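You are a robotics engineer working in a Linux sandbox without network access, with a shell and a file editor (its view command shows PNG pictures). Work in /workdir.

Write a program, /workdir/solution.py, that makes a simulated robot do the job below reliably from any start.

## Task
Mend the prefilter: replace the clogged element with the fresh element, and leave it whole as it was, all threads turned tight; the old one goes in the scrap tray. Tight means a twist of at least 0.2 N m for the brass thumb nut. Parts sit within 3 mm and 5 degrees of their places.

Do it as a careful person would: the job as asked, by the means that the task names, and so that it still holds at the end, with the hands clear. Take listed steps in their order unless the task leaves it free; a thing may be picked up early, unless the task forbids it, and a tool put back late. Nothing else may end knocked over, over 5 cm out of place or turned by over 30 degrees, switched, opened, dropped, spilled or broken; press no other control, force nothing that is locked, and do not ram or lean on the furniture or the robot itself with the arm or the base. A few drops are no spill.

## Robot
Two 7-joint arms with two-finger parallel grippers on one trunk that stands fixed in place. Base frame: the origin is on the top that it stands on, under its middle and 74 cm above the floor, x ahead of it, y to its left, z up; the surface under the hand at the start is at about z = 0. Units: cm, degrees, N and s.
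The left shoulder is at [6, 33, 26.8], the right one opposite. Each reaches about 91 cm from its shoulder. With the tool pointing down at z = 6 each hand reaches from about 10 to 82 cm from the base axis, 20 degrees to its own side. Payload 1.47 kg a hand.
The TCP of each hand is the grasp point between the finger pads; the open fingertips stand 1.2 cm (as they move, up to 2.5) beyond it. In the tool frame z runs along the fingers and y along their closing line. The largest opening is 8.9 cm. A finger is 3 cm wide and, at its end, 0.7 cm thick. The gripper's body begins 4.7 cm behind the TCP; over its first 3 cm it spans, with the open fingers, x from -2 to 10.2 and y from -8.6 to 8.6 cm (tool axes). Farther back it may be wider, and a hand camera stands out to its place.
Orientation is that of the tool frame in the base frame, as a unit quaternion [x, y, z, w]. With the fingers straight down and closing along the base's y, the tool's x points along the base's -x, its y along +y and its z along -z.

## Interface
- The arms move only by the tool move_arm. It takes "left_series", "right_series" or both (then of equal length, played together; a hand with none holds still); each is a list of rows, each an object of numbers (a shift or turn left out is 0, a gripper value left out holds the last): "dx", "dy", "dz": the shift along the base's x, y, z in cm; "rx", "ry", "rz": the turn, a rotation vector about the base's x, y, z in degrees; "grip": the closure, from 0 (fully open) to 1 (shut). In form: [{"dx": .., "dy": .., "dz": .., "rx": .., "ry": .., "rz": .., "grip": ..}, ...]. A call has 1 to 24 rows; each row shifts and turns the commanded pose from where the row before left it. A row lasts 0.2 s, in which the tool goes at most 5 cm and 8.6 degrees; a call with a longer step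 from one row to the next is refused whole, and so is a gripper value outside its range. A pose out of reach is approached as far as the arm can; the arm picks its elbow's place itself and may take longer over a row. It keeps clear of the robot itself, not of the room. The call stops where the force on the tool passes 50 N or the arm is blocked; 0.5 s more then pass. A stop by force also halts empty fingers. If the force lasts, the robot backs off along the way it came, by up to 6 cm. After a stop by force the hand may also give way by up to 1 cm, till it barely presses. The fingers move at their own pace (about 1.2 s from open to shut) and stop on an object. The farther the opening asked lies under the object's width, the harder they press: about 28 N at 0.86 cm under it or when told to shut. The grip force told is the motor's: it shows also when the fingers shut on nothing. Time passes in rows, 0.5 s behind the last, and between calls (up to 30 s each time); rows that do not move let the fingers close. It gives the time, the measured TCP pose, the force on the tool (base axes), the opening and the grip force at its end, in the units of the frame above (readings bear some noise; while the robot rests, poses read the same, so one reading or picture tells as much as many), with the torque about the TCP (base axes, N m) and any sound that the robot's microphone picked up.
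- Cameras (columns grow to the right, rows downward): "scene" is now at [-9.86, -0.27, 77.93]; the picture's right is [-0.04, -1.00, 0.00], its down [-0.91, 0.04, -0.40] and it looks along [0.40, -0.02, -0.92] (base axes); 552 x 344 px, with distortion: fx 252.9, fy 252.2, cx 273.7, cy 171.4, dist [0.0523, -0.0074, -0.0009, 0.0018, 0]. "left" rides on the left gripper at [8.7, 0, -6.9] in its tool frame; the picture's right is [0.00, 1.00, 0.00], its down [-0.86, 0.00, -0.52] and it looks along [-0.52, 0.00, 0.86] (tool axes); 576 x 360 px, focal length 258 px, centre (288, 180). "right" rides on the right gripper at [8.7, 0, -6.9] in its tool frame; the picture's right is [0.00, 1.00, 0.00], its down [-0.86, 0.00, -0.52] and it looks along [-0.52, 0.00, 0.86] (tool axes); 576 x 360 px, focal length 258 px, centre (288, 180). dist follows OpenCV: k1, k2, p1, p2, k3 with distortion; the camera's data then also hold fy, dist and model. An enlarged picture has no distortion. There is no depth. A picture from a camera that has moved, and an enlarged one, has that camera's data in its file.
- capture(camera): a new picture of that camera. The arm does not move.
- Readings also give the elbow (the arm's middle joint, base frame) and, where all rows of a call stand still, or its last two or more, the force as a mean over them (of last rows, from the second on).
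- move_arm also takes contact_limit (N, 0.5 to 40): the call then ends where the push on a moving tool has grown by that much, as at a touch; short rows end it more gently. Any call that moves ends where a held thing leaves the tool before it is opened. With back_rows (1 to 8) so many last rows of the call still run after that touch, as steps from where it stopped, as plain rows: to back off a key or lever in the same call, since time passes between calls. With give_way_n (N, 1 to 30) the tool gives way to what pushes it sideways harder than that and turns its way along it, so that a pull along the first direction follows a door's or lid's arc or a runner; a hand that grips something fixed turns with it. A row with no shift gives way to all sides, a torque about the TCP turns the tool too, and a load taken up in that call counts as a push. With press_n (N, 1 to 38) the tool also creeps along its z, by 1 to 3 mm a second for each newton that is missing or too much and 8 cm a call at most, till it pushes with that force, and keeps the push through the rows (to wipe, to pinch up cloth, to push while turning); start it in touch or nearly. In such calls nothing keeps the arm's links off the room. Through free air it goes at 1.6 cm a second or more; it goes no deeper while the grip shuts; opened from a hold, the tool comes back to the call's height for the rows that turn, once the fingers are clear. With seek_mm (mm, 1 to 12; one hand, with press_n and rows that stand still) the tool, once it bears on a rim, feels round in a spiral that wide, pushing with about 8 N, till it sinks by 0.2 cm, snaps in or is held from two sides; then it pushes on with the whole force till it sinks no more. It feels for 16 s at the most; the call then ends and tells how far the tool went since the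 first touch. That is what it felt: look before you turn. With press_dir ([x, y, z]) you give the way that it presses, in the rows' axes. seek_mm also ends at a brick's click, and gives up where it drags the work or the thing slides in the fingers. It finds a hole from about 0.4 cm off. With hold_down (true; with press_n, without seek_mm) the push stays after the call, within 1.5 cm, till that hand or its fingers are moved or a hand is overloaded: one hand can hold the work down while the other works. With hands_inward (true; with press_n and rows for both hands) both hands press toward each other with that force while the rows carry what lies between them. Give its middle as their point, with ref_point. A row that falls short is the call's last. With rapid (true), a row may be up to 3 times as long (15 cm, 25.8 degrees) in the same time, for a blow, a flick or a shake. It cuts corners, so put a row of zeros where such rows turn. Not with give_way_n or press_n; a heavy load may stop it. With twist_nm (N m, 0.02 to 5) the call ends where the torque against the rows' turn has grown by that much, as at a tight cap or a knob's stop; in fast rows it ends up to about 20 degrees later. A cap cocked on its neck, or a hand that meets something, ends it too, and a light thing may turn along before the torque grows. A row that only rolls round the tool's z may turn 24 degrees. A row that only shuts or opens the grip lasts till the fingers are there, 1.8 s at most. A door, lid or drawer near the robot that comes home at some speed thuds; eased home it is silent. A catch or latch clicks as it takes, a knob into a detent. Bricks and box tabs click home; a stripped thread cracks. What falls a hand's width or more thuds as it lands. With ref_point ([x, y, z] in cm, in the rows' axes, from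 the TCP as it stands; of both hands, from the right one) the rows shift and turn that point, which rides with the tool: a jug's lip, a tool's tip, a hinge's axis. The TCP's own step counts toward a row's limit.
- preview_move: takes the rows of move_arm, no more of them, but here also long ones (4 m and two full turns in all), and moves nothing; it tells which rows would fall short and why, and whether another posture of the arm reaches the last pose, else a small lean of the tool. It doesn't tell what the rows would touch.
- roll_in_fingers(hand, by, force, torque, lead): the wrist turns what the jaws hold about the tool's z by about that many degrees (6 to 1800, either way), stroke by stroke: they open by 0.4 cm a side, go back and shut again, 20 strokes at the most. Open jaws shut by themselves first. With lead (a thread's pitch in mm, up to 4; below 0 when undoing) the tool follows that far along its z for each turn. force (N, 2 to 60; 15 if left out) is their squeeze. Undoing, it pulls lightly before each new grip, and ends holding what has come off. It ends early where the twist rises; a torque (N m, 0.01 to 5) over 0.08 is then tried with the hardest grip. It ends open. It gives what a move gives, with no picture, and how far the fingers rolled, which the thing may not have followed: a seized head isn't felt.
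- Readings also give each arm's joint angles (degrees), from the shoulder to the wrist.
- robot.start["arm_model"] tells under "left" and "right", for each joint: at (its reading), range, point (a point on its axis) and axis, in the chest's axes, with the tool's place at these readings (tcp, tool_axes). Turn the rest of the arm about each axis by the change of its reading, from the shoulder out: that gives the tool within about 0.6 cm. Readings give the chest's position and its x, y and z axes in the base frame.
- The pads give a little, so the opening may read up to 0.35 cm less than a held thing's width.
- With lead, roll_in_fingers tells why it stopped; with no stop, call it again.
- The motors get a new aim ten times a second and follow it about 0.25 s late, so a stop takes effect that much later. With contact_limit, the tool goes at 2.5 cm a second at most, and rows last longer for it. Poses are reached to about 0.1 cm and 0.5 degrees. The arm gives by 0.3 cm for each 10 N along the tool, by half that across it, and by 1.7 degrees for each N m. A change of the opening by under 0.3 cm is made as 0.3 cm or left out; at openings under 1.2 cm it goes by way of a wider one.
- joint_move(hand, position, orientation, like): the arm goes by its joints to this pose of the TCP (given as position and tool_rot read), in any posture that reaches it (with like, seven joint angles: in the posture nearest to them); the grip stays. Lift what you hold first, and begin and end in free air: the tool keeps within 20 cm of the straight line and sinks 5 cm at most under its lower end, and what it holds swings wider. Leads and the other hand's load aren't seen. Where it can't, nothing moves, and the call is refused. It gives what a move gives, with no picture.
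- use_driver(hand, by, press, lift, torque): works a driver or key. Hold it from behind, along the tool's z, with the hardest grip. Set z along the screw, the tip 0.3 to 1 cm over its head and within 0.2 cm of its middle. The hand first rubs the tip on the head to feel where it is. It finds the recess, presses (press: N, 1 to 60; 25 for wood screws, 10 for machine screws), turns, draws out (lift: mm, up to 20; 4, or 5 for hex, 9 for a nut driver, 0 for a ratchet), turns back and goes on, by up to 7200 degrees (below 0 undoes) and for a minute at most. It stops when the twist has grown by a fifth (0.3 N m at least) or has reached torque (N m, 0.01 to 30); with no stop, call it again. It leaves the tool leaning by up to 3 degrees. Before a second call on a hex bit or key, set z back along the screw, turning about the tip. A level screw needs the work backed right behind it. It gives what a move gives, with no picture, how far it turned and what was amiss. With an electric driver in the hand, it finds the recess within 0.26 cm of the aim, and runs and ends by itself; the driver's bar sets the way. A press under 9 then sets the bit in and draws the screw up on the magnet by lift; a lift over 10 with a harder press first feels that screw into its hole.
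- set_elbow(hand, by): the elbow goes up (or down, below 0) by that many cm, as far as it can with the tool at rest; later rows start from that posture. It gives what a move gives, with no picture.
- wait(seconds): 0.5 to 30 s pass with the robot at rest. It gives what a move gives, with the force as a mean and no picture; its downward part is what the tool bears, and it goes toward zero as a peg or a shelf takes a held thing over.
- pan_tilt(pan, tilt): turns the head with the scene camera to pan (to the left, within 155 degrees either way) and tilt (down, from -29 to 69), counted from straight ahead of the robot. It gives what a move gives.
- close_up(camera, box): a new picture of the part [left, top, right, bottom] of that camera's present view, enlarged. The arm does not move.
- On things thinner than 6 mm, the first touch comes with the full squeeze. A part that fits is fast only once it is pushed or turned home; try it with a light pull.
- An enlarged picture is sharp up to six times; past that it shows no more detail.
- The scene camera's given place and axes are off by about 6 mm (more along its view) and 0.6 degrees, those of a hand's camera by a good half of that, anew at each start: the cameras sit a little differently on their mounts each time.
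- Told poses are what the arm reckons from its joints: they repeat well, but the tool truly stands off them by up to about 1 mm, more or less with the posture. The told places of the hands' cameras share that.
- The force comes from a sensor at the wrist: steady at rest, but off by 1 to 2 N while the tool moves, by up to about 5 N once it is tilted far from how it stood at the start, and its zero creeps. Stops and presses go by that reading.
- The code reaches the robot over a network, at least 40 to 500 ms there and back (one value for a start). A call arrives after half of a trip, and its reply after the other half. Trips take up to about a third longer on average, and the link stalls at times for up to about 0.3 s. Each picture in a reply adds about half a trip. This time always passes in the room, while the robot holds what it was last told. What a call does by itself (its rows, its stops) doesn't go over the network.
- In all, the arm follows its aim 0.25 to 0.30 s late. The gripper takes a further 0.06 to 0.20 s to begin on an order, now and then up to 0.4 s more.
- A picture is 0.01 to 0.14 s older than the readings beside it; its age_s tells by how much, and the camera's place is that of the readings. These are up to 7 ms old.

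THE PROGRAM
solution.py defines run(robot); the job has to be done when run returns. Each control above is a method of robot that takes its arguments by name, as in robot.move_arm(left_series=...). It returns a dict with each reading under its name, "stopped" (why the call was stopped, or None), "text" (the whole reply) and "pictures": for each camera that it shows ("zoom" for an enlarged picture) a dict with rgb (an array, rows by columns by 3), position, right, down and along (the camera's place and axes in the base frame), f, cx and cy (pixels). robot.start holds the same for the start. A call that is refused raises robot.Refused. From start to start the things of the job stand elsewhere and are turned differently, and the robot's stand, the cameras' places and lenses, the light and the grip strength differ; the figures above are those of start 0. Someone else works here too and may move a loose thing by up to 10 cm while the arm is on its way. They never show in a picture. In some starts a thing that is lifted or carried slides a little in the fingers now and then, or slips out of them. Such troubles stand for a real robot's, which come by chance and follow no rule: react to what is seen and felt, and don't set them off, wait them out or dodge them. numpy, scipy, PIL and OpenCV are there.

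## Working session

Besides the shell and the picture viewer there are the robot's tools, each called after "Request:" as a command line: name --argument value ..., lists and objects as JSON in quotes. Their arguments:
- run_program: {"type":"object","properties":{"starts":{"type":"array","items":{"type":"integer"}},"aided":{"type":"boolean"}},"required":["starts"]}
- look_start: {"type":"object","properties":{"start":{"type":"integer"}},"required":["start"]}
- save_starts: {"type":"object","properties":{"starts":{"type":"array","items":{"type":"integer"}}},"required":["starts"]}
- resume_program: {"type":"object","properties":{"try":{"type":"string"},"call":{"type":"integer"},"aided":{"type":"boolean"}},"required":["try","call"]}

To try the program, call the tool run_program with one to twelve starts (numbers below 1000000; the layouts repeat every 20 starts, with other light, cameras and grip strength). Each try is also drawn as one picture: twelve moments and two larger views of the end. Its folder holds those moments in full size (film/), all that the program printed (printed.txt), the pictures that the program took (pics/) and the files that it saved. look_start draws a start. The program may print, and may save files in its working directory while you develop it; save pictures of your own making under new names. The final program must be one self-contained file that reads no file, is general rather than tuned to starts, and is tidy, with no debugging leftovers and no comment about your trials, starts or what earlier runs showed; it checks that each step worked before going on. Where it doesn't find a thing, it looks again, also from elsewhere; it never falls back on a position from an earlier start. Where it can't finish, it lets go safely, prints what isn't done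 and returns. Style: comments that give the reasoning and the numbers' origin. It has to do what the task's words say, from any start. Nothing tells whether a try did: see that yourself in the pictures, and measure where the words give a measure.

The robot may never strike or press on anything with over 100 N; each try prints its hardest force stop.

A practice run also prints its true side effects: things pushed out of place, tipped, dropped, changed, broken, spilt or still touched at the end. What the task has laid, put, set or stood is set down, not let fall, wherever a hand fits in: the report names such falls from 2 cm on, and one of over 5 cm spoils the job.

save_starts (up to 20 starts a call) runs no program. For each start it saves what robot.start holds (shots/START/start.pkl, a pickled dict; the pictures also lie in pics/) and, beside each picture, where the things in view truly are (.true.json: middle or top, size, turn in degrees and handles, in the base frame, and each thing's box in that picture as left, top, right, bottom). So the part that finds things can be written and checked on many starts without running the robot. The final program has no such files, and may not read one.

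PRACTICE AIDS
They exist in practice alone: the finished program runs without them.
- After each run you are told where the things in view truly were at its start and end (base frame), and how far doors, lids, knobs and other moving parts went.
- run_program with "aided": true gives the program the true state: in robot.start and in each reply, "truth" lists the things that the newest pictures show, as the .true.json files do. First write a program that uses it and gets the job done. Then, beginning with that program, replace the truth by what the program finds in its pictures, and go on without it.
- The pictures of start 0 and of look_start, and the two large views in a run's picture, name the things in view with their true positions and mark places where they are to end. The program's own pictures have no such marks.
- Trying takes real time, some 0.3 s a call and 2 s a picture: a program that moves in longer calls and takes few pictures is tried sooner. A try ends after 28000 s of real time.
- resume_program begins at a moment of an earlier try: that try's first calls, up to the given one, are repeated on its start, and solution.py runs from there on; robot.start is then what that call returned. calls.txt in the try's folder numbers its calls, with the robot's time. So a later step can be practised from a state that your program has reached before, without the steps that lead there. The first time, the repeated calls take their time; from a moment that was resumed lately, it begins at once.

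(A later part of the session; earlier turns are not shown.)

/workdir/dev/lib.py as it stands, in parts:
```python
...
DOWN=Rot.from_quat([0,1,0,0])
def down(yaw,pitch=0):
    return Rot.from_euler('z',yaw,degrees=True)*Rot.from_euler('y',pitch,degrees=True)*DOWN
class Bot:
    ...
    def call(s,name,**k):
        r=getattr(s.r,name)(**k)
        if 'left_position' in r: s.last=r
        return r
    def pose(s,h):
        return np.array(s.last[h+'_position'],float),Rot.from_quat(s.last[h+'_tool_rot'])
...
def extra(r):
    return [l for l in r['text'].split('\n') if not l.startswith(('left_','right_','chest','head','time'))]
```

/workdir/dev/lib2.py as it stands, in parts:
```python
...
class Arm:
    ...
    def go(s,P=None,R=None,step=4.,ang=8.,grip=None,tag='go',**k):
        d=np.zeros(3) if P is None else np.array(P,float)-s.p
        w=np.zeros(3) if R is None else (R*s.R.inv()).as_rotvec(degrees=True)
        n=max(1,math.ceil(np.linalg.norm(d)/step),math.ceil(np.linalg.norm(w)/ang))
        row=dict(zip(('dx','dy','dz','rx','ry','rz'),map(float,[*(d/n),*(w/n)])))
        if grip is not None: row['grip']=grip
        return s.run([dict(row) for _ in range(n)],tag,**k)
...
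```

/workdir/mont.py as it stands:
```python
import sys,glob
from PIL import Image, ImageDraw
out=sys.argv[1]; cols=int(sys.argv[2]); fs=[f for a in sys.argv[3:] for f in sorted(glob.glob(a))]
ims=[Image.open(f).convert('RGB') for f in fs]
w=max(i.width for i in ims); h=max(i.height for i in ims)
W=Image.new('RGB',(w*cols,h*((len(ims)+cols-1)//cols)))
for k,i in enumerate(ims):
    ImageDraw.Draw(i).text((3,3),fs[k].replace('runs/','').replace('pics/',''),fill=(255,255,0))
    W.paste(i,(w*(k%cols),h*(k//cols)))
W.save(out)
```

```bash
cd /workdir; cat runs/011*/printed.txt | grep -v '21.1, 21.9'
```

```text
go       t351.5 cmd[26.48 10.3   9.57] m[26.48, 10.29, 9.27] e[45.2 -0.5  0.3] F[1.5, 0.7, 4.4] T[-0.03, 0.08, 0.02] w3.16 g18.0 J[ 175  -43 -103  122  -51   58 -125] E[ 27 -30  48] 
grip     t353.4 cmd[26.48 10.3   9.27] m[26.48, 10.29, 9.27] e[45.2 -0.4  0.3] F[0.6, -0.1, 0.2] T[-0.01, 0.07, 0.01] w4.96 g0.0 J[ 175  -43 -103  122  -51   58 -125] E[ 27 -30  48] 
go       t355.1 cmd[26.48 10.3  23.07] m[26.36, 10.21, 23.07] e[45.2 -0.5  0.3] F[0.5, 0.0, 0.3] T[0.0, 0.05, 0.02] w4.96 g0.0 J[ 165  -37  -84  113  -39   75 -132] E[ 24 -32  51] 
elbow    t356.6 cmd[26.48 10.3  23.07] m[26.45, 10.24, 23.03] e[45.3 -0.6  0.1] F[0.4, 0.0, 0.6] T[0.01, 0.04, 0.01] w4.96 g0.1 J[ 164  -12  -94  115  -14   65 -150] E[ 14 -30  55] ['right hand out of reach, approached as far as the arm can: row 1']
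go       t358.3 cmd[28.18 13.29 22.77] m[28.18, 13.29, 22.77] e[45.3 -0.3  0.2] F[0.8, -0.3, 0.1] T[0.02, 0.1, 0.01] w4.96 g0.1 J[ 175  -41  -92  104  -42   78 -132] E[ 26 -29  49] ['right hand out of reach, approached as far as the arm can: row 2 (row 2: joint 1 at its en']
go       t359.4 cmd[28.24 13.34 22.7 ] m[28.24, 13.34, 22.7] e[45.4 -0.4  0.3] F[0.6, -0.1, 0.2] T[-0.01, 0.06, 0.01] w4.96 g0.2 J[ 175  -42  -91  104  -44   78 -131] E[ 26 -29  48] ['right hand out of reach, approached as far as the arm can: row 1 (row 1: joint 1 at its en']
grip     t361.1 cmd[28.24 13.34 22.7 ] m[28.23, 13.32, 22.69] e[45.4 -0.4  0.3] F[0.4, -0.1, 0.1] T[0.02, 0.04, 0.01] w0.0 g21.1 J[ 175  -42  -91  104  -44   78 -131] E[ 26 -29  49] 
go       t362.8 cmd[28.24 13.34 31.58] m[28.19, 13.23, 31.58] e[44.9 -0.5  0.8] F[0.5, -0.2, 0.5] T[0.01, 0.05, 0.0] w0.0 g21.0 J[ 175  -34  -89   94  -34   86 -136] E[ 23 -29  51] ['right hand out of reach, approached as far as the arm can: row 4 (row 4: joint 1 at its en']
go       t364.4 cmd[26.5  10.08 23.7 ] m[26.54, 10.08, 23.67] e[44.9 -0.5  0.8] F[0.9, -0.2, 0.4] T[0.01, 0.11, 0.01] w0.0 g21.6 J[ 163  -36  -83  113  -38   74 -132] E[ 23 -33  51] 
go       t366.0 cmd[26.5  10.24 16.  ] m[26.44, 10.27, 15.91] e[44.9 -0.5  0.8] F[0.5, -0.2, 0.0] T[0.03, 0.07, 0.01] w0.0 g21.2 J[ 169  -38  -93  120  -43   64 -129] E[ 25 -31  50] 
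wait     t367.5 cmd[26.5  10.24 16.  ] m[26.46, 10.26, 15.95] e[44.9 -0.5  0.8] F[0.6, -0.1, 0.2] T[0.01, 0.08, 0.01] w0.0 g21.6 J[ 169  -38  -93  120  -43   64 -129] E[ 25 -31  50] 
push     t368.6 cmd[26.5  10.24 15.8 ] m[26.43, 10.26, 15.72] e[44.9 -0.5  0.8] F[0.6, 0.2, 0.3] T[-0.04, 0.08, 0.0] w0.0 g21.8 J[ 169  -38  -94  120  -44   64 -129] E[ 25 -31  50] 
push     t369.7 cmd[26.5  10.24 15.6 ] m[26.47, 10.27, 15.49] e[44.9 -0.5  0.8] F[0.8, -0.2, 0.3] T[0.02, 0.11, 0.01] w0.0 g21.4 J[ 169  -38  -94  120  -44   64 -129] E[ 25 -31  50] 
push     t371.0 cmd[26.5  10.24 15.4 ] m[26.45, 10.23, 15.28] e[44.9 -0.5  0.8] F[0.5, -0.3, 0.2] T[0.04, 0.06, 0.0] w0.0 g21.7 J[ 169  -38  -94  120  -44   64 -129] E[ 25 -31  50] 
push     t372.0 cmd[26.5  10.24 15.2 ] m[26.48, 10.26, 15.1] e[44.9 -0.5  0.8] F[0.8, -0.2, 0.3] T[0.02, 0.11, 0.0] w0.0 g21.6 J[ 169  -38  -95  120  -44   64 -129] E[ 25 -31  50] 
push     t373.2 cmd[26.5  10.24 15.  ] m[26.49, 10.26, 14.88] e[44.9 -0.5  0.8] F[0.8, -0.1, 0.1] T[0.0, 0.1, 0.02] w0.0 g21.2 J[ 169  -39  -95  120  -44   63 -129] E[ 25 -31  49] 
push     t374.3 cmd[26.5  10.24 14.8 ] m[26.53, 10.26, 14.71] e[44.9 -0.5  0.8] F[0.5, -0.2, 0.0] T[0.02, 0.05, 0.01] w0.0 g21.5 J[ 170  -39  -95  120  -45   63 -129] E[ 25 -31  49] 
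push     t375.4 cmd[26.5  10.24 14.6 ] m[26.5, 10.25, 14.49] e[44.9 -0.5  0.8] F[0.6, -0.1, 0.0] T[0.01, 0.08, 0.01] w0.0 g21.8 J[ 170  -39  -95  120  -45   63 -128] E[ 25 -31  49] 
push     t376.5 cmd[26.5  10.24 14.4 ] m[26.5, 10.24, 14.29] e[44.9 -0.5  0.8] F[1.0, 0.0, 0.0] T[-0.02, 0.12, 0.02] w0.0 g21.9 J[ 170  -39  -96  120  -45   63 -128] E[ 25 -31  49] 
push     t377.6 cmd[26.5  10.24 14.2 ] m[26.51, 10.25, 14.06] e[44.9 -0.5  0.8] F[0.6, -0.3, 0.3] T[0.04, 0.08, 0.01] w0.0 g21.2 J[ 170  -39  -96  121  -45   62 -128] E[ 26 -31  49] 
push     t378.7 cmd[26.5  10.24 14.  ] m[26.51, 10.26, 13.97] e[44.9 -0.5  0.8] F[0.6, -0.2, 0.4] T[0.03, 0.05, 0.01] w0.0 g21.8 J[ 170  -39  -96  121  -45   62 -128] E[ 26 -31  49] 
push     t379.8 cmd[26.5  10.24 13.8 ] m[26.5, 10.23, 13.78] e[44.9 -0.5  0.8] F[0.7, -0.4, 0.0] T[0.05, 0.09, 0.01] w0.0 g21.6 J[ 170  -39  -96  121  -46   62 -128] E[ 26 -31  49] 
push     t380.9 cmd[26.5  10.24 13.6 ] m[26.49, 10.25, 13.56] e[44.9 -0.5  0.8] F[0.9, -0.5, 0.1] T[0.05, 0.12, 0.02] w0.0 g21.6 J[ 171  -39  -97  121  -46   62 -128] E[ 26 -31  49] 
push     t382.0 cmd[26.5  10.24 13.4 ] m[26.5, 10.23, 13.35] e[44.9 -0.5  0.8] F[0.6, -0.3, -0.1] T[0.04, 0.07, 0.01] w0.0 g21.2 J[ 171  -39  -97  121  -46   62 -128] E[ 26 -31  49] 
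push     t383.1 cmd[26.5  10.24 13.2 ] m[26.53, 10.26, 13.14] e[44.9 -0.5  0.8] F[0.6, -0.1, 0.2] T[0.01, 0.08, 0.01] w0.0 g21.5 J[ 171  -39  -98  121  -46   61 -128] E[ 26 -31  49] 
push     t384.2 cmd[26.5  10.24 13.  ] m[26.5, 10.24, 12.91] e[44.9 -0.5  0.8] F[0.4, -0.3, -0.1] T[0.04, 0.04, 0.01] w0.0 g21.5 J[ 171  -40  -98  121  -46   61 -128] E[ 26 -31  49] 
push     t385.3 cmd[26.5  10.24 12.8 ] m[26.53, 10.26, 12.71] e[44.9 -0.5  0.8] F[0.4, -0.4, -0.2] T[0.05, 0.04, 0.01] w0.0 g22.0 J[ 171  -40  -98  121  -47   61 -127] E[ 26 -31  49] 
push     t386.4 cmd[26.5  10.24 12.6 ] m[26.52, 10.23, 12.51] e[44.9 -0.5  0.8] F[0.6, -0.5, 0.0] T[0.07, 0.08, 0.01] w0.0 g21.8 J[ 172  -40  -98  121  -47   61 -127] E[ 26 -31  49] 
push     t387.5 cmd[26.5  10.24 12.4 ] m[26.51, 10.23, 12.3] e[44.9 -0.5  0.8] F[0.8, -0.1, 0.2] T[0.0, 0.1, 0.01] w0.0 g21.6 J[ 172  -40  -99  122  -47   60 -127] E[ 26 -31  49] 
push     t388.6 cmd[26.5  10.24 12.2 ] m[26.53, 10.23, 12.08] e[44.9 -0.5  0.8] F[0.6, -0.4, 0.1] T[0.05, 0.08, 0.01] w0.0 g21.2 J[ 172  -40  -99  122  -47   60 -127] E[ 26 -31  49] 
push     t389.7 cmd[26.5  10.24 12.  ] m[26.55, 10.25, 11.9] e[44.9 -0.5  0.8] F[0.8, -0.3, -0.6] T[0.04, 0.11, 0.01] w0.0 g21.4 J[ 172  -40  -99  122  -48   60 -127] E[ 26 -30  49] 
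   TRUE filter cover [33.1, 22.1, 3.7] -135.0 0
go       t391.3 cmd[26.5  10.24 12.2 ] m[26.52, 10.24, 12.1] e[44.9 -0.5  0.8] F[0.5, -0.5, 0.0] T[0.06, 0.06, 0.01] w0.0 g21.6 J[ 172  -40  -99  122  -47   60 -127] E[ 26 -31  49] 
grip     t393.2 cmd[26.5  10.24 12.2 ] m[26.52, 10.24, 12.09] e[44.9 -0.5  0.8] F[0.4, -0.4, 0.1] T[0.04, 0.05, 0.01] w5.0 g0.1 J[ 172  -40  -99  122  -47   60 -127] E[ 26 -31  49] 
go       t394.6 cmd[26.5  10.24 20.2 ] m[26.51, 10.27, 20.18] e[44.9 -0.6  1. ] F[0.7, 0.0, 0.3] T[-0.01, 0.09, 0.02] w5.0 g0.1 J[ 166  -37  -88  116  -40   70 -131] E[ 24 -32  50] 
go       t396.6 cmd[22.25 13.2  20.  ] m[22.25, 13.2, 20.08] e[ 3.6 -0.9  0.6] F[0.4, -0.4, -0.1] T[0.06, 0.04, 0.01] w5.0 g0.0 J[175 -33 -93 114 -36  68 -86] E[ 22 -29  51] ['right hand out of reach, approached as far as the arm can: row 6 (row 6: joint 1 at its en']
go       t397.7 cmd[22.23 13.26 19.83] m[22.23, 13.26, 19.83] e[ 3.8 -1.   0.7] F[0.3, -0.4, 0.0] T[0.06, 0.04, 0.0] w5.0 g0.1 J[176 -34 -92 114 -38  68 -86] E[ 23 -29  51] ['right hand out of reach, approached as far as the arm can: row 1 (row 1: joint 1 at its en']
grip     t399.3 cmd[22.23 13.26 19.83] m[22.25, 13.26, 19.81] e[ 3.7 -1.   0.7] F[0.5, -0.4, 0.2] T[0.06, 0.06, 0.0] w2.2 g0.1 J[176 -34 -93 114 -38  68 -86] E[ 23 -29  51] 
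go       t401.0 cmd[22.23 13.26 34.83] m[22.24, 13.22, 34.8] e[ 3.7 -1.   0.7] F[0.1, -0.1, -0.1] T[0.02, 0.0, 0.01] w2.2 g0.0 J[174 -28 -84  94 -29  89 -92] E[ 20 -29  53] 
go       t404.1 cmd[22.91  8.24 21.64] m[22.81, 8.2, 21.65] e[47.5 -0.8  1.1] F[0.8, -0.3, -0.1] T[0.03, 0.11, 0.0] w2.2 g0.1 J[ 160  -42  -76  122  -43   74 -127] E[ 25 -35  49] ['the right forearm leant on something, up to 56 N', 'hardest press of base, trunk or arm so far: 50 N', 'stopped in row 7 (right hand): the arm was blocked (forearm on something outside); the com']
go       t406.2 cmd[22.69  7.8  19.88] m[22.69, 7.85, 19.86] e[47.5 -0.8  1.1] F[0.4, -0.2, 0.1] T[0.02, 0.06, 0.0] w2.2 g0.1 J[ 158  -39  -78  124  -42   70 -128] E[ 24 -35  50] ['the right forearm leant on something, up to 31 N', 'hardest press of base, trunk or arm so far: 50 N', 'stopped in row 3 (right hand): the arm was blocked (forearm on something outside); the com']
push     t407.3 cmd[22.69  7.8  19.73] m[22.69, 7.84, 19.71] e[47.5 -0.8  1.1] F[0.6, -0.3, 0.3] T[0.04, 0.08, 0.01] w2.2 g0.1 J[ 158  -39  -78  124  -42   70 -128] E[ 24 -35  50] ['hardest press of base, trunk or arm so far: 50 N']
push     t408.4 cmd[22.69  7.8  19.58] m[22.67, 7.84, 19.49] e[47.5 -0.8  1.1] F[0.4, -0.3, -0.2] T[0.04, 0.05, 0.0] w2.2 g0.0 J[ 159  -39  -79  125  -42   69 -128] E[ 24 -35  50] ['hardest press of base, trunk or arm so far: 50 N']
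push     t409.6 cmd[22.69  7.8  19.43] m[22.68, 7.87, 19.38] e[47.5 -0.8  1.1] F[0.5, -0.1, 0.0] T[0.0, 0.05, 0.01] w2.2 g0.1 J[ 159  -39  -79  125  -42   69 -128] E[ 24 -35  50] ['hardest press of base, trunk or arm so far: 50 N']
push     t410.7 cmd[22.69  7.8  19.28] m[22.68, 7.87, 19.3] e[47.5 -0.8  1.1] F[0.5, 0.1, 0.1] T[-0.03, 0.07, 0.01] w2.2 g0.0 J[ 159  -39  -79  125  -42   69 -128] E[ 24 -35  50] ['hardest press of base, trunk or arm so far: 50 N']
push     t411.7 cmd[22.69  7.8  19.13] m[22.66, 7.86, 19.07] e[47.5 -0.8  1.1] F[0.5, -0.3, 0.0] T[0.04, 0.06, 0.01] w2.2 g0.0 J[ 159  -39  -79  125  -42   68 -128] E[ 24 -35  50] ['hardest press of base, trunk or arm so far: 50 N']
push     t412.8 cmd[22.69  7.8  18.98] m[22.67, 7.86, 18.97] e[47.5 -0.8  1.1] F[0.2, -0.3, 0.1] T[0.02, 0.02, 0.01] w2.2 g0.0 J[ 159  -39  -79  125  -42   68 -128] E[ 24 -35  50] ['hardest press of base, trunk or arm so far: 50 N']
push     t413.9 cmd[22.69  7.8  18.83] m[22.67, 7.85, 18.76] e[47.5 -0.8  1.1] F[0.3, -0.5, 0.0] T[0.06, 0.03, 0.01] w2.2 g0.1 J[ 159  -39  -80  125  -43   68 -127] E[ 24 -34  50] ['hardest press of base, trunk or arm so far: 50 N']
push     t415.0 cmd[22.69  7.8  18.68] m[22.65, 7.86, 18.65] e[47.5 -0.8  1.1] F[0.5, 0.0, 0.3] T[-0.03, 0.06, 0.01] w2.2 g0.0 J[ 159  -39  -80  126  -43   68 -127] E[ 24 -34  50] ['hardest press of base, trunk or arm so far: 50 N']
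push     t416.1 cmd[22.69  7.8  18.53] m[22.7, 7.83, 18.45] e[47.5 -0.8  1.1] F[0.6, -0.4, -0.2] T[0.04, 0.07, 0.01] w2.2 g0.1 J[ 159  -39  -80  126  -43   68 -127] E[ 24 -34  50] ['hardest press of base, trunk or arm so far: 50 N']
push     t417.2 cmd[22.69  7.8  18.38] m[22.7, 7.84, 18.34] e[47.5 -0.8  1.1] F[0.3, -0.2, 0.3] T[0.02, 0.04, 0.0] w2.2 g0.1 J[ 159  -39  -80  126  -43   68 -127] E[ 24 -34  50] ['hardest press of base, trunk or arm so far: 50 N']
push     t418.2 cmd[22.69  7.8  18.23] m[22.7, 7.83, 18.24] e[47.5 -0.8  1.1] F[0.4, -0.1, 0.1] T[0.0, 0.05, 0.01] w2.2 g0.1 J[ 159  -39  -80  126  -43   67 -127] E[ 24 -34  50] ['hardest press of base, trunk or arm so far: 50 N']
push     t419.3 cmd[22.69  7.8  18.08] m[22.68, 7.84, 18.03] e[47.5 -0.8  1.1] F[0.1, -0.2, 0.0] T[0.01, 0.01, -0.01] w2.2 g0.1 J[ 159  -39  -81  126  -43   67 -127] E[ 24 -34  50] ['hardest press of base, trunk or arm so far: 50 N']
   TRUE brass thumb nut [17.1, 17.0, 0.9] -138.0 0
cw       t422.4 cmd[22.69  7.8  18.04] m[22.7, 7.85, 17.95] e[-112.5    0.4   -1.4] F[0.3, -0.4, -0.2] T[0.05, 0.03, 0.01] w2.2 g0.0 J[144  -4 -75 126  -5  56   4] E[ 10 -30  56] ['hardest press of base, trunk or arm so far: 50 N']
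   TRUE brass thumb nut [17.1, 17.0, 0.9] -138.0 0
back     t426.7 cmd[22.69  7.8  18.04] m[22.67, 7.86, 17.93] e[47.5 -0.6  1.3] F[0.2, -0.3, -0.1] T[0.03, 0.02, 0.0] w2.2 g0.0 J[ 159  -38  -81  126  -42   66 -128] E[ 24 -34  50] ['hardest press of base, trunk or arm so far: 50 N']
cw       t429.2 cmd[22.69  7.8  17.99] m[22.67, 7.88, 17.9] e[-112.8    0.4   -1.5] F[0.6, -0.3, -0.2] T[0.03, 0.05, -0.01] w2.2 g0.1 J[143  -4 -74 126  -4  56   4] E[  9 -29  56] ['hardest press of base, trunk or arm so far: 50 N']
   TRUE brass thumb nut [17.1, 17.0, 0.9] -138.0 0
back     t433.5 cmd[22.69  7.8  17.99] m[22.72, 7.83, 17.85] e[47.5 -0.7  1.3] F[0.0, -0.4, -0.2] T[0.05, 0.0, 0.0] w2.2 g0.1 J[ 159  -38  -81  126  -42   66 -128] E[ 24 -34  50] ['hardest press of base, trunk or arm so far: 50 N']
cw       t436.0 cmd[22.69  7.8  17.95] m[22.65, 7.88, 17.83] e[-112.4    0.4   -1.5] F[0.5, -0.4, 0.1] T[0.04, 0.06, 0.01] w2.2 g0.1 J[143  -3 -74 126  -4  56   4] E[  9 -29  56] ['hardest press of base, trunk or arm so far: 50 N']
   TRUE brass thumb nut [17.1, 17.0, 0.9] -138.0 0
back     t440.6 cmd[22.69  7.8  17.78] m[22.67, 7.85, 17.78] e[47.7 -0.7  1.3] F[0.2, -0.3, -0.4] T[0.02, 0.01, -0.01] w2.2 g0.1 J[ 159  -38  -81  126  -42   66 -128] E[ 24 -34  50] ['hardest press of base, trunk or arm so far: 50 N']
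cw       t443.3 cmd[22.69  7.8  17.74] m[22.73, 7.87, 17.7] e[-112.7    0.5   -1.3] F[0.2, -0.3, -0.5] T[0.02, 0.01, 0.01] w2.2 g0.0 J[141  -3 -73 126  -4  56   3] E[  9 -29  56] ['hardest press of base, trunk or arm so far: 50 N']
   TRUE brass thumb nut [17.1, 17.0, 0.9] -138.0 0
back     t447.6 cmd[22.69  7.8  17.74] m[22.7, 7.85, 17.68] e[47.5 -0.8  1.1] F[0.0, -0.4, -0.3] T[0.05, -0.02, 0.01] w2.2 g0.1 J[ 159  -38  -81  126  -42   65 -128] E[ 24 -34  50] ['hardest press of base, trunk or arm so far: 50 N']
cw       t450.5 cmd[22.69  7.8  17.69] m[22.69, 7.89, 17.67] e[-112.7    0.5   -1.3] F[0.0, -0.4, -0.3] T[0.04, -0.01, 0.0] w2.2 g0.1 J[141  -3 -72 126  -3  56   3] E[  9 -29  56] ['hardest press of base, trunk or arm so far: 50 N']
   TRUE brass thumb nut [17.1, 17.0, 0.9] -138.0 0
back     t454.7 cmd[22.69  7.8  17.69] m[22.72, 7.9, 17.62] e[47.8 -0.8  1.2] F[0.3, -0.1, -0.2] T[0.01, 0.02, 0.01] w2.2 g0.1 J[ 159  -37  -82  127  -42   65 -129] E[ 24 -34  51] ['hardest press of base, trunk or arm so far: 50 N']
cw       t457.2 cmd[22.69  7.8  17.65] m[22.68, 7.86, 17.58] e[-112.8    0.4   -1.2] F[0.0, -0.5, 0.1] T[0.07, -0.01, 0.0] w2.2 g0.1 J[143  -3 -74 127  -4  56   4] E[  9 -29  56] ['hardest press of base, trunk or arm so far: 50 N']
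   TRUE brass thumb nut [17.1, 17.0, 0.9] -138.0 0
back     t461.8 cmd[22.69  7.8  17.65] m[22.65, 7.87, 17.55] e[47.7 -0.6  1.2] F[0.3, -0.6, -0.1] T[0.07, 0.03, 0.0] w2.2 g0.0 J[ 159  -36  -82  127  -41   64 -129] E[ 24 -34  51] ['hardest press of base, trunk or arm so far: 50 N']
cw       t465.1 cmd[22.69  7.8  17.6 ] m[22.65, 7.86, 17.48] e[-112.3    0.4   -1.4] F[0.0, -0.3, 0.0] T[0.03, -0.02, 0.0] w2.2 g0.0 J[141  -3 -73 127  -3  56   3] E[  9 -29  56] ['hardest press of base, trunk or arm so far: 50 N']
   TRUE brass thumb nut [17.1, 17.0, 0.9] -138.0 0
back     t469.5 cmd[22.69  7.8  17.45] m[22.63, 7.86, 17.45] e[47.4 -0.6  1.1] F[0.3, 0.1, -0.3] T[-0.03, 0.03, 0.0] w2.2 g0.1 J[ 159  -35  -82  127  -40   64 -129] E[ 23 -34  51] ['hardest press of base, trunk or arm so far: 50 N']
cw       t471.9 cmd[22.69  7.8  17.41] m[22.69, 7.85, 17.39] e[-112.4    0.3   -1.3] F[0.0, -0.4, -0.2] T[0.05, -0.01, 0.0] w2.2 g0.1 J[142  -3 -74 127  -3  55   3] E[  9 -29  56] ['hardest press of base, trunk or arm so far: 50 N']
   TRUE brass thumb nut [17.1, 17.0, 0.9] -138.0 0
back     t476.3 cmd[22.69  7.8  17.41] m[22.67, 7.86, 17.36] e[47.5 -0.7  1.2] F[0.2, -0.3, -0.1] T[0.02, 0.01, 0.01] w2.2 g0.1 J[ 157  -29  -82  128  -34   60 -134] E[ 20 -34  53] ['hardest press of base, trunk or arm so far: 50 N']
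cw       t478.8 cmd[22.69  7.8  17.36] m[22.62, 7.81, 17.27] e[-112.4    0.4   -1.5] F[0.3, -0.4, -0.1] T[0.04, 0.04, 0.0] w2.2 g0.0 J[139  -2 -71 127  -3  55   2] E[  9 -29  56] ['hardest press of base, trunk or arm so far: 50 N']
   TRUE brass thumb nut [17.1, 17.0, 0.9] -138.0 0
back     t483.2 cmd[22.69  7.8  17.36] m[22.67, 7.83, 17.25] e[47.8 -0.7  1.3] F[0.2, -0.4, -0.2] T[0.04, 0.01, 0.0] w2.2 g0.1 J[ 157  -28  -82  128  -34   59 -134] E[ 20 -34  53] ['hardest press of base, trunk or arm so far: 50 N']
cw       t485.7 cmd[22.69  7.8  17.32] m[22.7, 7.89, 17.24] e[-112.8    0.3   -1.4] F[0.3, -0.3, -0.3] T[0.03, 0.03, 0.01] w2.2 g0.0 J[138  -1 -70 127  -2  55   2] E[  8 -29  56] ['hardest press of base, trunk or arm so far: 50 N']
   TRUE brass thumb nut [17.1, 17.0, 0.9] -138.0 0
back     t489.9 cmd[22.69  7.8  17.32] m[22.69, 7.8, 17.21] e[47.5 -0.7  1.2] F[0.2, -0.6, -0.1] T[0.08, 0.03, 0.0] w2.2 g0.0 J[ 156  -27  -82  128  -33   59 -135] E[ 20 -33  53] ['hardest press of base, trunk or arm so far: 50 N']
cw       t492.3 cmd[22.69  7.8  17.12] m[22.65, 7.86, 17.12] e[-112.6    0.4   -1.5] F[0.1, -0.4, 0.1] T[0.04, 0.0, 0.01] w2.2 g0.1 J[137  -1 -69 127  -2  55   2] E[  8 -29  56] ['hardest press of base, trunk or arm so far: 50 N']
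   TRUE brass thumb nut [17.1, 17.0, 0.9] -138.0 0
back     t497.2 cmd[22.69  7.8  17.12] m[22.67, 7.86, 17.1] e[47.8 -0.6  1.2] F[0.3, 0.1, -0.2] T[-0.03, 0.03, 0.01] w2.2 g0.2 J[ 156  -26  -83  128  -31   58 -136] E[ 19 -33  53] ['hardest press of base, trunk or arm so far: 50 N']
cw       t499.7 cmd[22.69  7.8  17.08] m[22.68, 7.86, 17.08] e[-112.4    0.3   -1.3] F[0.8, -0.6, 0.4] T[0.07, 0.1, -0.01] w2.2 g0.1 J[136  -1 -68 127  -2  55   1] E[  8 -28  56] ['hardest press of base, trunk or arm so far: 50 N']
   TRUE brass thumb nut [17.1, 17.0, 0.9] -138.0 0
back     t504.1 cmd[22.69  7.8  17.08] m[22.66, 7.82, 17.04] e[47.5 -0.7  1.2] F[0.0, -0.4, 0.0] T[0.04, -0.01, 0.0] w2.2 g0.1 J[ 156  -25  -83  128  -30   57 -137] E[ 19 -33  54] ['hardest press of base, trunk or arm so far: 50 N']
cw       t506.8 cmd[22.69  7.8  17.03] m[22.68, 7.82, 16.99] e[-112.6    0.3   -1.4] F[0.5, -0.7, 0.1] T[0.1, 0.06, 0.01] w2.2 g0.1 J[138  -1 -70 127  -2  55   2] E[  8 -28  56] ['hardest press of base, trunk or arm so far: 50 N']
   TRUE brass thumb nut [17.1, 17.0, 0.9] -138.0 0
back     t511.1 cmd[22.69  7.8  17.03] m[22.68, 7.82, 17.04] e[47.7 -0.6  1.2] F[0.0, -0.3, -0.2] T[0.04, -0.02, 0.01] w2.2 g0.0 J[ 155  -24  -82  129  -29   57 -138] E[ 18 -33  54] ['hardest press of base, trunk or arm so far: 50 N']
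cw       t513.6 cmd[22.69  7.8  16.99] m[22.62, 7.86, 16.92] e[-112.6    0.3   -1.3] F[0.0, -0.6, 0.1] T[0.08, -0.02, 0.01] w2.2 g0.0 J[137  -1 -69 127  -2  54   2] E[  8 -29  56] ['hardest press of base, trunk or arm so far: 50 N']
   TRUE brass thumb nut [17.1, 17.0, 0.9] -138.0 0
back     t517.9 cmd[22.69  7.8  16.99] m[22.66, 7.88, 16.9] e[47.9 -0.6  1. ] F[0.2, -0.3, -0.1] T[0.03, 0.02, 0.0] w2.2 g0.1 J[ 156  -22  -83  128  -28   56 -139] E[ 18 -33  54] ['hardest press of base, trunk or arm so far: 50 N']
cw       t520.8 cmd[22.69  7.8  16.94] m[22.65, 7.86, 16.83] e[-112.3    0.2   -1.2] F[0.3, -0.3, 0.1] T[0.03, 0.03, 0.01] w2.2 g0.0 J[134  -1 -66 128  -1  54   1] E[  8 -28  56] ['hardest press of base, trunk or arm so far: 50 N']
   TRUE brass thumb nut [17.1, 17.0, 0.9] -138.0 0
back     t525.1 cmd[22.69  7.8  16.94] m[22.71, 7.8, 16.83] e[47.8 -0.5  1.1] F[-0.3, 0.0, -0.3] T[-0.01, -0.07, -0.01] w2.2 g0.1 J[ 155  -21  -83  129  -26   56 -140] E[ 17 -32  54] ['hardest press of base, trunk or arm so far: 50 N']
cw       t527.6 cmd[22.69  7.8  16.9 ] m[22.68, 7.85, 16.76] e[-112.4    0.3   -1.3] F[-0.5, -0.6, 0.0] T[0.09, -0.08, 0.01] w2.2 g0.2 J[132  -1 -64 127  -1  54   1] E[  8 -28  56] ['hardest press of base, trunk or arm so far: 50 N']
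   TRUE brass thumb nut [17.1, 17.0, 0.9] -138.0 0
back     t531.6 cmd[22.69  7.8  16.9 ] m[22.64, 7.85, 16.75] e[47.8 -0.6  1.2] F[-0.3, -0.2, 0.0] T[0.02, -0.06, 0.01] w2.2 g0.2 J[ 142   -7  -73  130   -9   51 -153] E[ 11 -30  56] ['hardest press of base, trunk or arm so far: 50 N']
```

```bash
cd /workdir; cat >> dev/lib2.py <<'E'
def canon(h,P,phi):
    sh=np.array([6,33 if h=='left' else -33]); d=np.array(P[:2])-sh
    az=math.degrees(math.atan2(d[1],d[0])); r=np.hypot(*d)-7.6; z=P[2]-2.1
    D=math.hypot(r,z); A,B=29.77,35.2
    up=math.degrees(math.atan2(r,z)-math.acos((A*A+D*D-B*B)/(2*A*D)))
    fo=math.degrees(math.atan2(r,z)+math.acos((B*B+D*D-A*A)/(2*B*D)))
    j2=up-10.16; j4=fo+12.7-j2
    j7=(az-phi+180)%360-180
    s=-1 if h=='left' else 1
    return [s*az,j2,0,j4,0,180-j2-j4,s*j7]
def cam(phi): return down(phi-180)
def jm(a,P,phi):
    like=canon(a.h,P,phi)
    r=a.b.call('joint_move',hand=a.h,position=[float(x) for x in P],orientation=[float(x) for x in cam(phi).as_quat()],like=like)
    a.p=np.array(P,float); a.R=cam(phi); print('like',np.round(like)); a.say('jm',r)
def say(s,tag,r):
    h=s.h
    e=[x for x in extra(r) if 'joints allow' not in x and 'so far' not in x]
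    print(f"{tag} t{r['time']} m{r[h+'_position']} e{(s.b.pose(h)[1]*DOWN.inv()).as_euler('zyx',degrees=True).round(1)} J{np.round(r[h+'_joint angles']).astype(int)} E{np.round(r[h+'_elbow']).astype(int)}",[x[:110] for x in e] or '')
E
cat > dev/e1.py <<'E'
def run(robot):
    Arm.say=say
    b=Bot(robot); L=Arm(b,'left'); a=Arm(b,'right')
    L.go([40,45,30]); jm(L,[40,45,30],60)
    a.go([26,8,30]); 
    jm(a,[23.1,6.85,22],160)
    for i in range(3):
        a.run([dict(rz=-180/8)]*8,'cw'); a.run([dict(rz=180/8)]*8,'ccw')
    a.run([dict(rz=20)],'more')
    for i in range(2):
        a.run([dict(rz=-160/7)]*7,'cw'); a.run([dict(rz=160/7)]*7,'ccw')
    a.go([17,20,22],cam(135)); a.go([17,20,5]); a.go([17,20,22]); a.go([33,22,22],cam(45)); a.go([26.5,10.2,22],cam(45));a.go([13,2,22],cam(45))
    a.go([13,2,9]);a.go([13,2,22]); a.go([30,-4,22],cam(135)); a.go([30,-4,7]);a.go([30,-4,22])
    jm(a,[30,-4,22],135)
    for P in ([20,-7,9],[17,-9,9],[17,-12,9]):
        for ph in (135,60):
            a.go([P[0],P[1],22],cam(ph))
            r=robot.preview_move(right_series=[dict(dz=-15)]); print(P,ph,r['text'])
    a.go([30,-4,22],cam(135))
    a.go([28,-12,30]); jm(a,[28,-12,30],90)
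    L.go([28,12,24],cam(-45)); 
    for ph in (45,-135):
        L.go([26.5,10.2,24],cam(-45));L.go(R=cam(ph))
        r=robot.preview_move(left_series=[dict(dz=-15)]); print(r['text'])
    L.go(R=cam(-45))
    for P in ([17.3,-11.7,6],[13.4,-10.5,6],[12.7,-6.8,6]):
        r=robot.preview_move(left_series=[dict(dx=P[0]-26.5,dy=P[1]-10.2),dict(dz=-18)]); print(r['text'])
E
cat dev/lib.py dev/lib2.py dev/e1.py > solution.py
```

```text
(no output)
```

Request:
run_program --starts '[0]' --aided true

```text
start 0: the program ran to its end; ended at 105 s after 53 calls; force stops 0; side effects: none; picture: runs/012_start0/film.png
truly, at the start (base frame, cm): fresh element middle [31.3, 3.0, 2.5], turned 113.0 degrees; filter cover middle [26.5, 10.2, 7.7], turned -135.0 degrees; brass thumb nut middle [29.9, 13.6, 12.3], turned -135.0 degrees; brass thumb nut middle [23.1, 6.9, 12.3], turned -135.0 degrees; clogged element middle [26.5, 10.2, 6.5], turned -135.0 degrees; scrap top [17.3, -11.7, 0.4], turned -135.0 degrees; leaflet middle [65.2, 19.3, 13.3], turned -156.0 degrees; scrap tray middle [17.3, -11.7, 1.1], turned -135.0 degrees
truly, at the end (base frame, cm): fresh element middle [31.3, 3.0, 2.5], turned 113.0 degrees; filter cover middle [26.5, 10.2, 7.7], turned -135.0 degrees; brass thumb nut middle [29.9, 13.6, 12.3], turned -135.0 degrees; brass thumb nut middle [23.1, 6.9, 12.3], turned -135.0 degrees; clogged element middle [26.5, 10.2, 6.5], turned -135.0 degrees; scrap top [17.3, -11.7, 0.4], turned -135.0 degrees; scrap tray middle [17.3, -11.7, 1.1], turned -135.0 degrees; leaflet middle [65.2, 19.3, 13.3], turned -156.0 degrees
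 was blocked (forearm on something outside); the commanded pose is now t']
go t56.8 m[30.63, -4.33, 19.11] e[65.1 -0.5 -0.9] J[ 110  -27  -55  138  -26   62 -174] E[ 14 -42  54] ['the right forearm leant on something, up to 90 N', 'stopped in row 2 (right hand): the arm was blocked (forearm on something outside); the commanded pose is now t']
like [ 50. -18.   0. 136.   0.  61. -85.]
jm t59.7 m[29.98, -4.03, 21.94] e[-45.   -0.    0.1] J[ 50 -18   1 136   0  61 -85] E[  3 -36  56] 
go t61.4 m[20.01, -7.05, 21.98] e[-44.9  -0.2   0.2] J[ 54 -35   7 150   4  66 -77] E[ -2 -43  54] 
[20, -7, 9] 135 every row is in reach
go t64.7 m[19.99, -6.99, 21.99] e[-120.     0.    -0.2] J[ 37 -37  21 149  14  67 -11] E[ -6 -40  53] 
[20, -7, 9] 60 every row is in reach
go t68.0 m[17.0, -9.02, 21.99] e[-45.   -0.    0.1] J[ 57 -43   7 154   5  69 -74] E[ -3 -46  52] 
[17, -9, 9] 135 every row is in reach
go t71.3 m[17.04, -8.98, 22.0] e[-120.3   -0.2   -0. ] J[ 39 -46  22 153  16  71 -10] E[ -9 -43  51] 
[17, -9, 9] 60 every row is in reach
go t74.5 m[16.96, -12.05, 21.99] e[-44.7  -0.    0.1] J[ 58 -50   3 158   3  72 -76] E[ -4 -49  50] 
[17, -12, 9] 135 every row is in reach
go t77.9 m[16.98, -11.96, 21.99] e[-120.3   -0.1   -0.1] J[ 39 -52  19 157  16  75 -13] E[-11 -44  49] 
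[17, -12, 9] 60 every row is in reach
go t81.2 m[30.01, -3.94, 22.0] e[-45.    0.2   0.2] J[ 47 -17   3 136   1  61 -86] E[  3 -36  56] 
go t82.7 m[27.95, -12.05, 29.99] e[-45.   -0.    0.4] J[ 44 -35  -1 136   0  78 -91] E[ -3 -42  54] 
like [ 44. -35.   0. 136.   0.  79. -46.]
jm t84.7 m[27.98, -12.0, 29.98] e[-90.2   0.1   0.1] J[ 43 -35   1 136   0  78 -47] E[ -3 -41  54] 
go t88.5 m[27.89, 11.92, 23.9] e[134.7   0.1  -0.2] J[ 24 -36  17 145  10  69 -11] E[-6 37 54] 
go t89.8 m[26.38, 10.18, 23.91] e[134.8  -0.   -0.3] J[ 25 -36  19 145  12  69  -8] E[-7 37 53] 
go t93.1 m[26.45, 10.15, 23.92] e[-134.8   -0.1    0. ] J[  5 -42  35 144  24  73  71] E[-10  31  51] 
every row is in reach
go t96.8 m[26.41, 10.2, 23.92] e[135.   -0.1  -0. ] J[ 26 -35  18 145  11  69  -8] E[-6 37 54] 
go t100.1 m[26.45, 10.14, 23.93] e[44.8  0.1 -0.1] J[ 46 -33   2 145   1  68 -88] E[-2 41 54] 
every row is in reach
go t103.7 m[26.46, 10.19, 23.91] e[135.3  -0.1  -0. ] J[ 25 -35  19 145  12  69  -8] E[-6 37 54] 
left hand would fall short: row 1, 2 (row 1: the arm would meet the other arm; short by 2.4 cm and 0.0 degrees; another posture of the arm reaches the last pose)
every row is in reach
every row is in reach
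```

```bash
cd /workdir; head -c 4300 runs/012*/printed.txt
```

```text
go t2.5 m[40.01, 44.9, 30.01] e[-0.1  0.  -0. ] J[  58  -50  -53  125  -38   91 -163] E[-1 52 48] 
like [-19. -23.   0. 128.   0.  76.  41.]
jm t8.5 m[39.97, 45.06, 30.0] e[-119.9   -0.1    0.1] J[-19 -23   0 128   0  75  41] E[ 0 31 56] 
go t10.2 m[25.94, 7.98, 29.97] e[-0.1  0.  -0.1] J[  74   -4  -10  110   -1   74 -115] E[  8 -30  56] 
like [ 67.  -6.   0. 125.   0.  61. -93.]
jm t11.8 m[23.12, 6.82, 21.96] e[-20.    0.1   0.1] J[ 66  -6   1 125   0  61 -93] E[  7 -31  56] 
cw t14.2 m[23.08, 6.84, 21.99] e[159.9  -0.1  -0. ] J[ 53  -6  13 125   2  61  86] E[  6 -31  57] 
ccw t16.7 m[23.09, 6.85, 22.0] e[-19.9   0.1   0.1] J[ 59  -6   7 125   1  61 -94] E[  6 -31  56] 
cw t19.3 m[23.06, 6.88, 21.99] e[159.9  -0.1  -0. ] J[ 54  -6  12 125   1  61  86] E[  6 -31  56] 
ccw t21.8 m[23.08, 6.85, 21.97] e[-19.9   0.1   0.1] J[ 60  -6   6 125   1  61 -94] E[  6 -31  57] 
cw t24.3 m[23.09, 6.85, 22.03] e[159.9   0.   -0. ] J[ 55  -6  11 125   1  61  86] E[  6 -31  56] 
ccw t26.9 m[23.11, 6.86, 21.99] e[-19.8   0.1   0.1] J[ 61  -6   6 125   1  61 -94] E[  7 -31  56] 
more t28.0 m[23.08, 6.88, 21.99] e[0.2 0.1 0.1] J[  61   -6    5  125    1   61 -114] E[  7 -31  56] 
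cw t30.3 m[23.07, 6.87, 22.0] e[-160.1    0.    -0. ] J[ 58  -6   8 125   1  61  46] E[  6 -31  56] 
ccw t32.5 m[23.1, 6.81, 21.96] e[0.2 0.1 0.1] J[  63   -6    4  125    1   61 -114] E[  7 -31  57] 
cw t34.8 m[23.1, 6.84, 22.01] e[-160.2   -0.1   -0.1] J[ 52  -6  15 125   2  61  46] E[  6 -31  56] 
ccw t37.1 m[23.1, 6.87, 21.97] e[0.2 0.2 0.1] J[  65   -6    2  125    0   61 -114] E[  7 -31  56] 
go t38.7 m[19.7, 14.03, 21.98] e[-24.7   0.1  -0.1] J[ 67   4   7 113   0  63 -81] E[  8 -26  56] ['right hand out of reach, approached as far as the arm can: row 4 (row 4: the arm would meet the other arm; sho']
go t39.9 m[19.73, 14.09, 21.68] e[-24.6   0.1  -0.1] J[ 67   5   7 113   0  62 -81] E[  8 -26  56] ['right hand out of reach, approached as far as the arm can: row 1 (row 1: the arm would meet the other arm; sho']
go t41.0 m[19.74, 14.09, 21.7] e[-24.6   0.1  -0.1] J[ 67   5   7 113   0  62 -81] E[  8 -26  56] ['right hand out of reach, approached as far as the arm can: row 1 (row 1: the arm would meet the other arm; sho']
go t42.1 m[19.74, 14.09, 21.7] e[-24.6   0.1  -0.1] J[ 67   5   7 113   0  62 -81] E[  8 -26  56] ['right hand out of reach, approached as far as the arm can: row 1 (row 1: the arm would meet the other arm; sho']
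go t43.4 m[26.49, 10.11, 22.01] e[-24.6   0.2   0. ] J[ 62   2   3 116   0  62 -91] E[  9 -27  56] 
go t45.2 m[12.97, 1.92, 22.01] e[-24.6   0.1  -0.1] J[ 70 -22   8 140   3  62 -80] E[  3 -38  56] 
go t47.0 m[12.96, 1.95, 9.0] e[-24.6   0.1  -0.1] J[ 69  -8  10 151   2  37 -78] E[  6 -32  57] 
go t48.7 m[13.04, 1.99, 22.05] e[-24.5   0.   -0. ] J[ 69 -22   9 139   4  62 -80] E[  3 -38  56] 
go t52.0 m[30.03, -4.05, 22.02] e[65.6 -0.2  0.1] J[ 107  -29  -50  135  -24   66 -175] E[ 13 -42  54] 
go t54.1 m[30.15, -4.19, 17.35] e[65.5  0.1 -0.5] J[ 112  -26  -58  140  -26   59 -174] E[ 14 -41  54] ['the right forearm leant on something, up to 37 N', 'stopped in row 3 (right hand): the arm was blocked (forearm on something outside); the commanded pose is now t']
go t56.8 m[30.63, -4.33, 19.11] e[65.1 -0.5 -0.9] J[ 110  -27  -55  138  -26   62 -174] E[ 14 -42  54] ['the right forearm leant on something, up to 90 N', 'stopped in row 2 (right hand): the arm was blocked (forearm on something outside); the commanded pose is now t']
like [ 50. -18.   0. 136.   0.  61. -85.]
jm t59.7 m[29.98, -4.03, 21.94] e[-45.   -0.    0.1] J[ 50 -18   1 136   0  61 -85] E[  3 -36  56] 
go t61.4 m[20.01, -7.05, 21.98] e[-44.9  -0.2   0.2] J[ 54 -35   7 150   4  66 -77] E[ -2 -43  54] 
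[20, -7, 9] 135 every row is in reach
go t64.7 m[19.99, -6.99, 21.99] e[-120.     0.    -0.2] J[ 37 -37  21 149  14  67 -11] E[ -6 -40  53] 
[20, -7, 9] 60 every row is in reach
go t68.0 m[17.0, -9.02, 21.99] e[-45.   -0.    0.1] J[ 57 -43   7 154   5  69 -74] E[ -3 -46  52] 
[17, -9, 9] 135 every row is in reach
go t71.3 m[17.04, -8.98, 22.0] e[-120.3   -0.2   -0. ] J[ 39 -46  22 153  16  71 -10] E[ -9 -43  51] 
[17, -9, 9] 60 every row is in reach
go t74.5 m[16.96, -12.05, 21.99] e[-44.7  -0.    0.1] J[ 58 -50   3 158   3  72 -76] E[ -4 -49  50] 
[17, -12, 9] 135 every row i
```

```bash
cd /workdir; cat > dev/e1.py <<'E'
def run(robot):
    Arm.say=say
    b=Bot(robot); L=Arm(b,'left'); a=Arm(b,'right')
    for pan,tilt in ((50,30),(100,30),(-80,30)):
        robot.pan_tilt(pan=pan,tilt=tilt); robot.capture(camera='scene')
E
cat dev/lib.py dev/lib2.py dev/e1.py > solution.py
```

```text
(no output)
```

Request:
run_program --starts '[6,8,10]' --aided true

```text
start 6: the program ran to its end; ended at 7 s after 6 calls; force stops 0; side effects: none; picture: runs/013_start6/film.png
truly, at the start (base frame, cm): fresh element middle [33.3, 12.9, 2.5], turned -24.0 degrees; filter cover middle [23.0, 6.7, 7.7], turned -135.0 degrees; brass thumb nut middle [26.4, 10.1, 12.3], turned -135.0 degrees; brass thumb nut middle [19.6, 3.3, 12.3], turned -135.0 degrees; clogged element middle [23.0, 6.7, 6.5], turned -135.0 degrees; scrap top [13.4, -10.5, 0.4], turned -148.0 degrees; scrap tray middle [13.4, -10.5, 1.1], turned -148.0 degrees; leaflet middle [60.8, 10.7, 13.3], turned -126.0 degrees
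truly, at the end (base frame, cm): fresh element middle [33.3, 12.9, 2.5], turned -24.0 degrees; filter cover middle [23.0, 6.7, 7.7], turned -135.0 degrees; brass thumb nut middle [26.4, 10.1, 12.3], turned -135.0 degrees; clogged element middle [23.0, 6.7, 6.5], turned -135.0 degrees; scrap tray middle [13.4, -10.5, 1.1], turned -148.0 degrees; leaflet middle [60.8, 10.7, 13.3], turned -126.0 degrees

start 8: the program ran to its end; ended at 7 s after 6 calls; force stops 0; side effects: none; picture: runs/013_start8/film.png
truly, at the start (base frame, cm): fresh element middle [31.4, -1.1, 2.5], turned -61.0 degrees; filter cover middle [30.1, 13.8, 7.7], turned -135.0 degrees; brass thumb nut middle [33.4, 17.2, 12.3], turned -135.0 degrees; brass thumb nut middle [26.7, 10.4, 12.3], turned -135.0 degrees; clogged element middle [30.1, 13.8, 6.5], turned -135.0 degrees; scrap top [20.9, -8.1, 0.4], turned -135.0 degrees; leaflet middle [60.7, 11.5, 13.3], turned -144.0 degrees
truly, at the end (base frame, cm): fresh element middle [31.4, -1.1, 2.5], turned -61.0 degrees; filter cover middle [30.1, 13.8, 7.7], turned -135.0 degrees; brass thumb nut middle [33.4, 17.2, 12.3], turned -135.0 degrees; brass thumb nut middle [26.7, 10.4, 12.3], turned -135.0 degrees; clogged element middle [30.1, 13.8, 6.5], turned -135.0 degrees; leaflet middle [60.7, 11.5, 13.3], turned -144.0 degrees

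start 10: the program ran to its end; ended at 8 s after 6 calls; force stops 0; side effects: none; picture: runs/013_start10/film.png
truly, at the start (base frame, cm): fresh element middle [11.3, 10.2, 2.5], turned 146.0 degrees; filter cover middle [33.6, 17.3, 7.7], turned -135.0 degrees; brass thumb nut middle [37.0, 20.7, 12.3], turned -135.0 degrees; brass thumb nut middle [30.2, 13.9, 12.3], turned -135.0 degrees; clogged element middle [33.6, 17.3, 6.5], turned -135.0 degrees; scrap top [24.4, -4.6, 0.4], turned -135.0 degrees; leaflet middle [56.4, 13.6, 13.3], turned -149.0 degrees; scrap tray middle [24.4, -4.6, 1.1], turned -135.0 degrees
truly, at the end (base frame, cm): filter cover middle [33.6, 17.3, 7.7], turned -135.0 degrees; brass thumb nut middle [37.0, 20.7, 12.3], turned -135.0 degrees; clogged element middle [33.6, 17.3, 6.5], turned -135.0 degrees; leaflet middle [56.4, 13.6, 13.3], turned -149.0 degrees
```

```bash
cd /workdir; python3 mont.py pics/m.png 3 'runs/01[345]*/pics/00[1-9]_scene.png'; ls runs; cat runs/014*/pics/00[1-9]_scene.json
```

```text
002_start1
003_start12
004_start12
005_start12
006_start0
007_start0
008_start0
009_start0
010_start0
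011_start0
012_start0
013_start10
013_start6
013_start8cat: 'runs/014*/pics/00[1-9]_scene.json': No such file or directory
```

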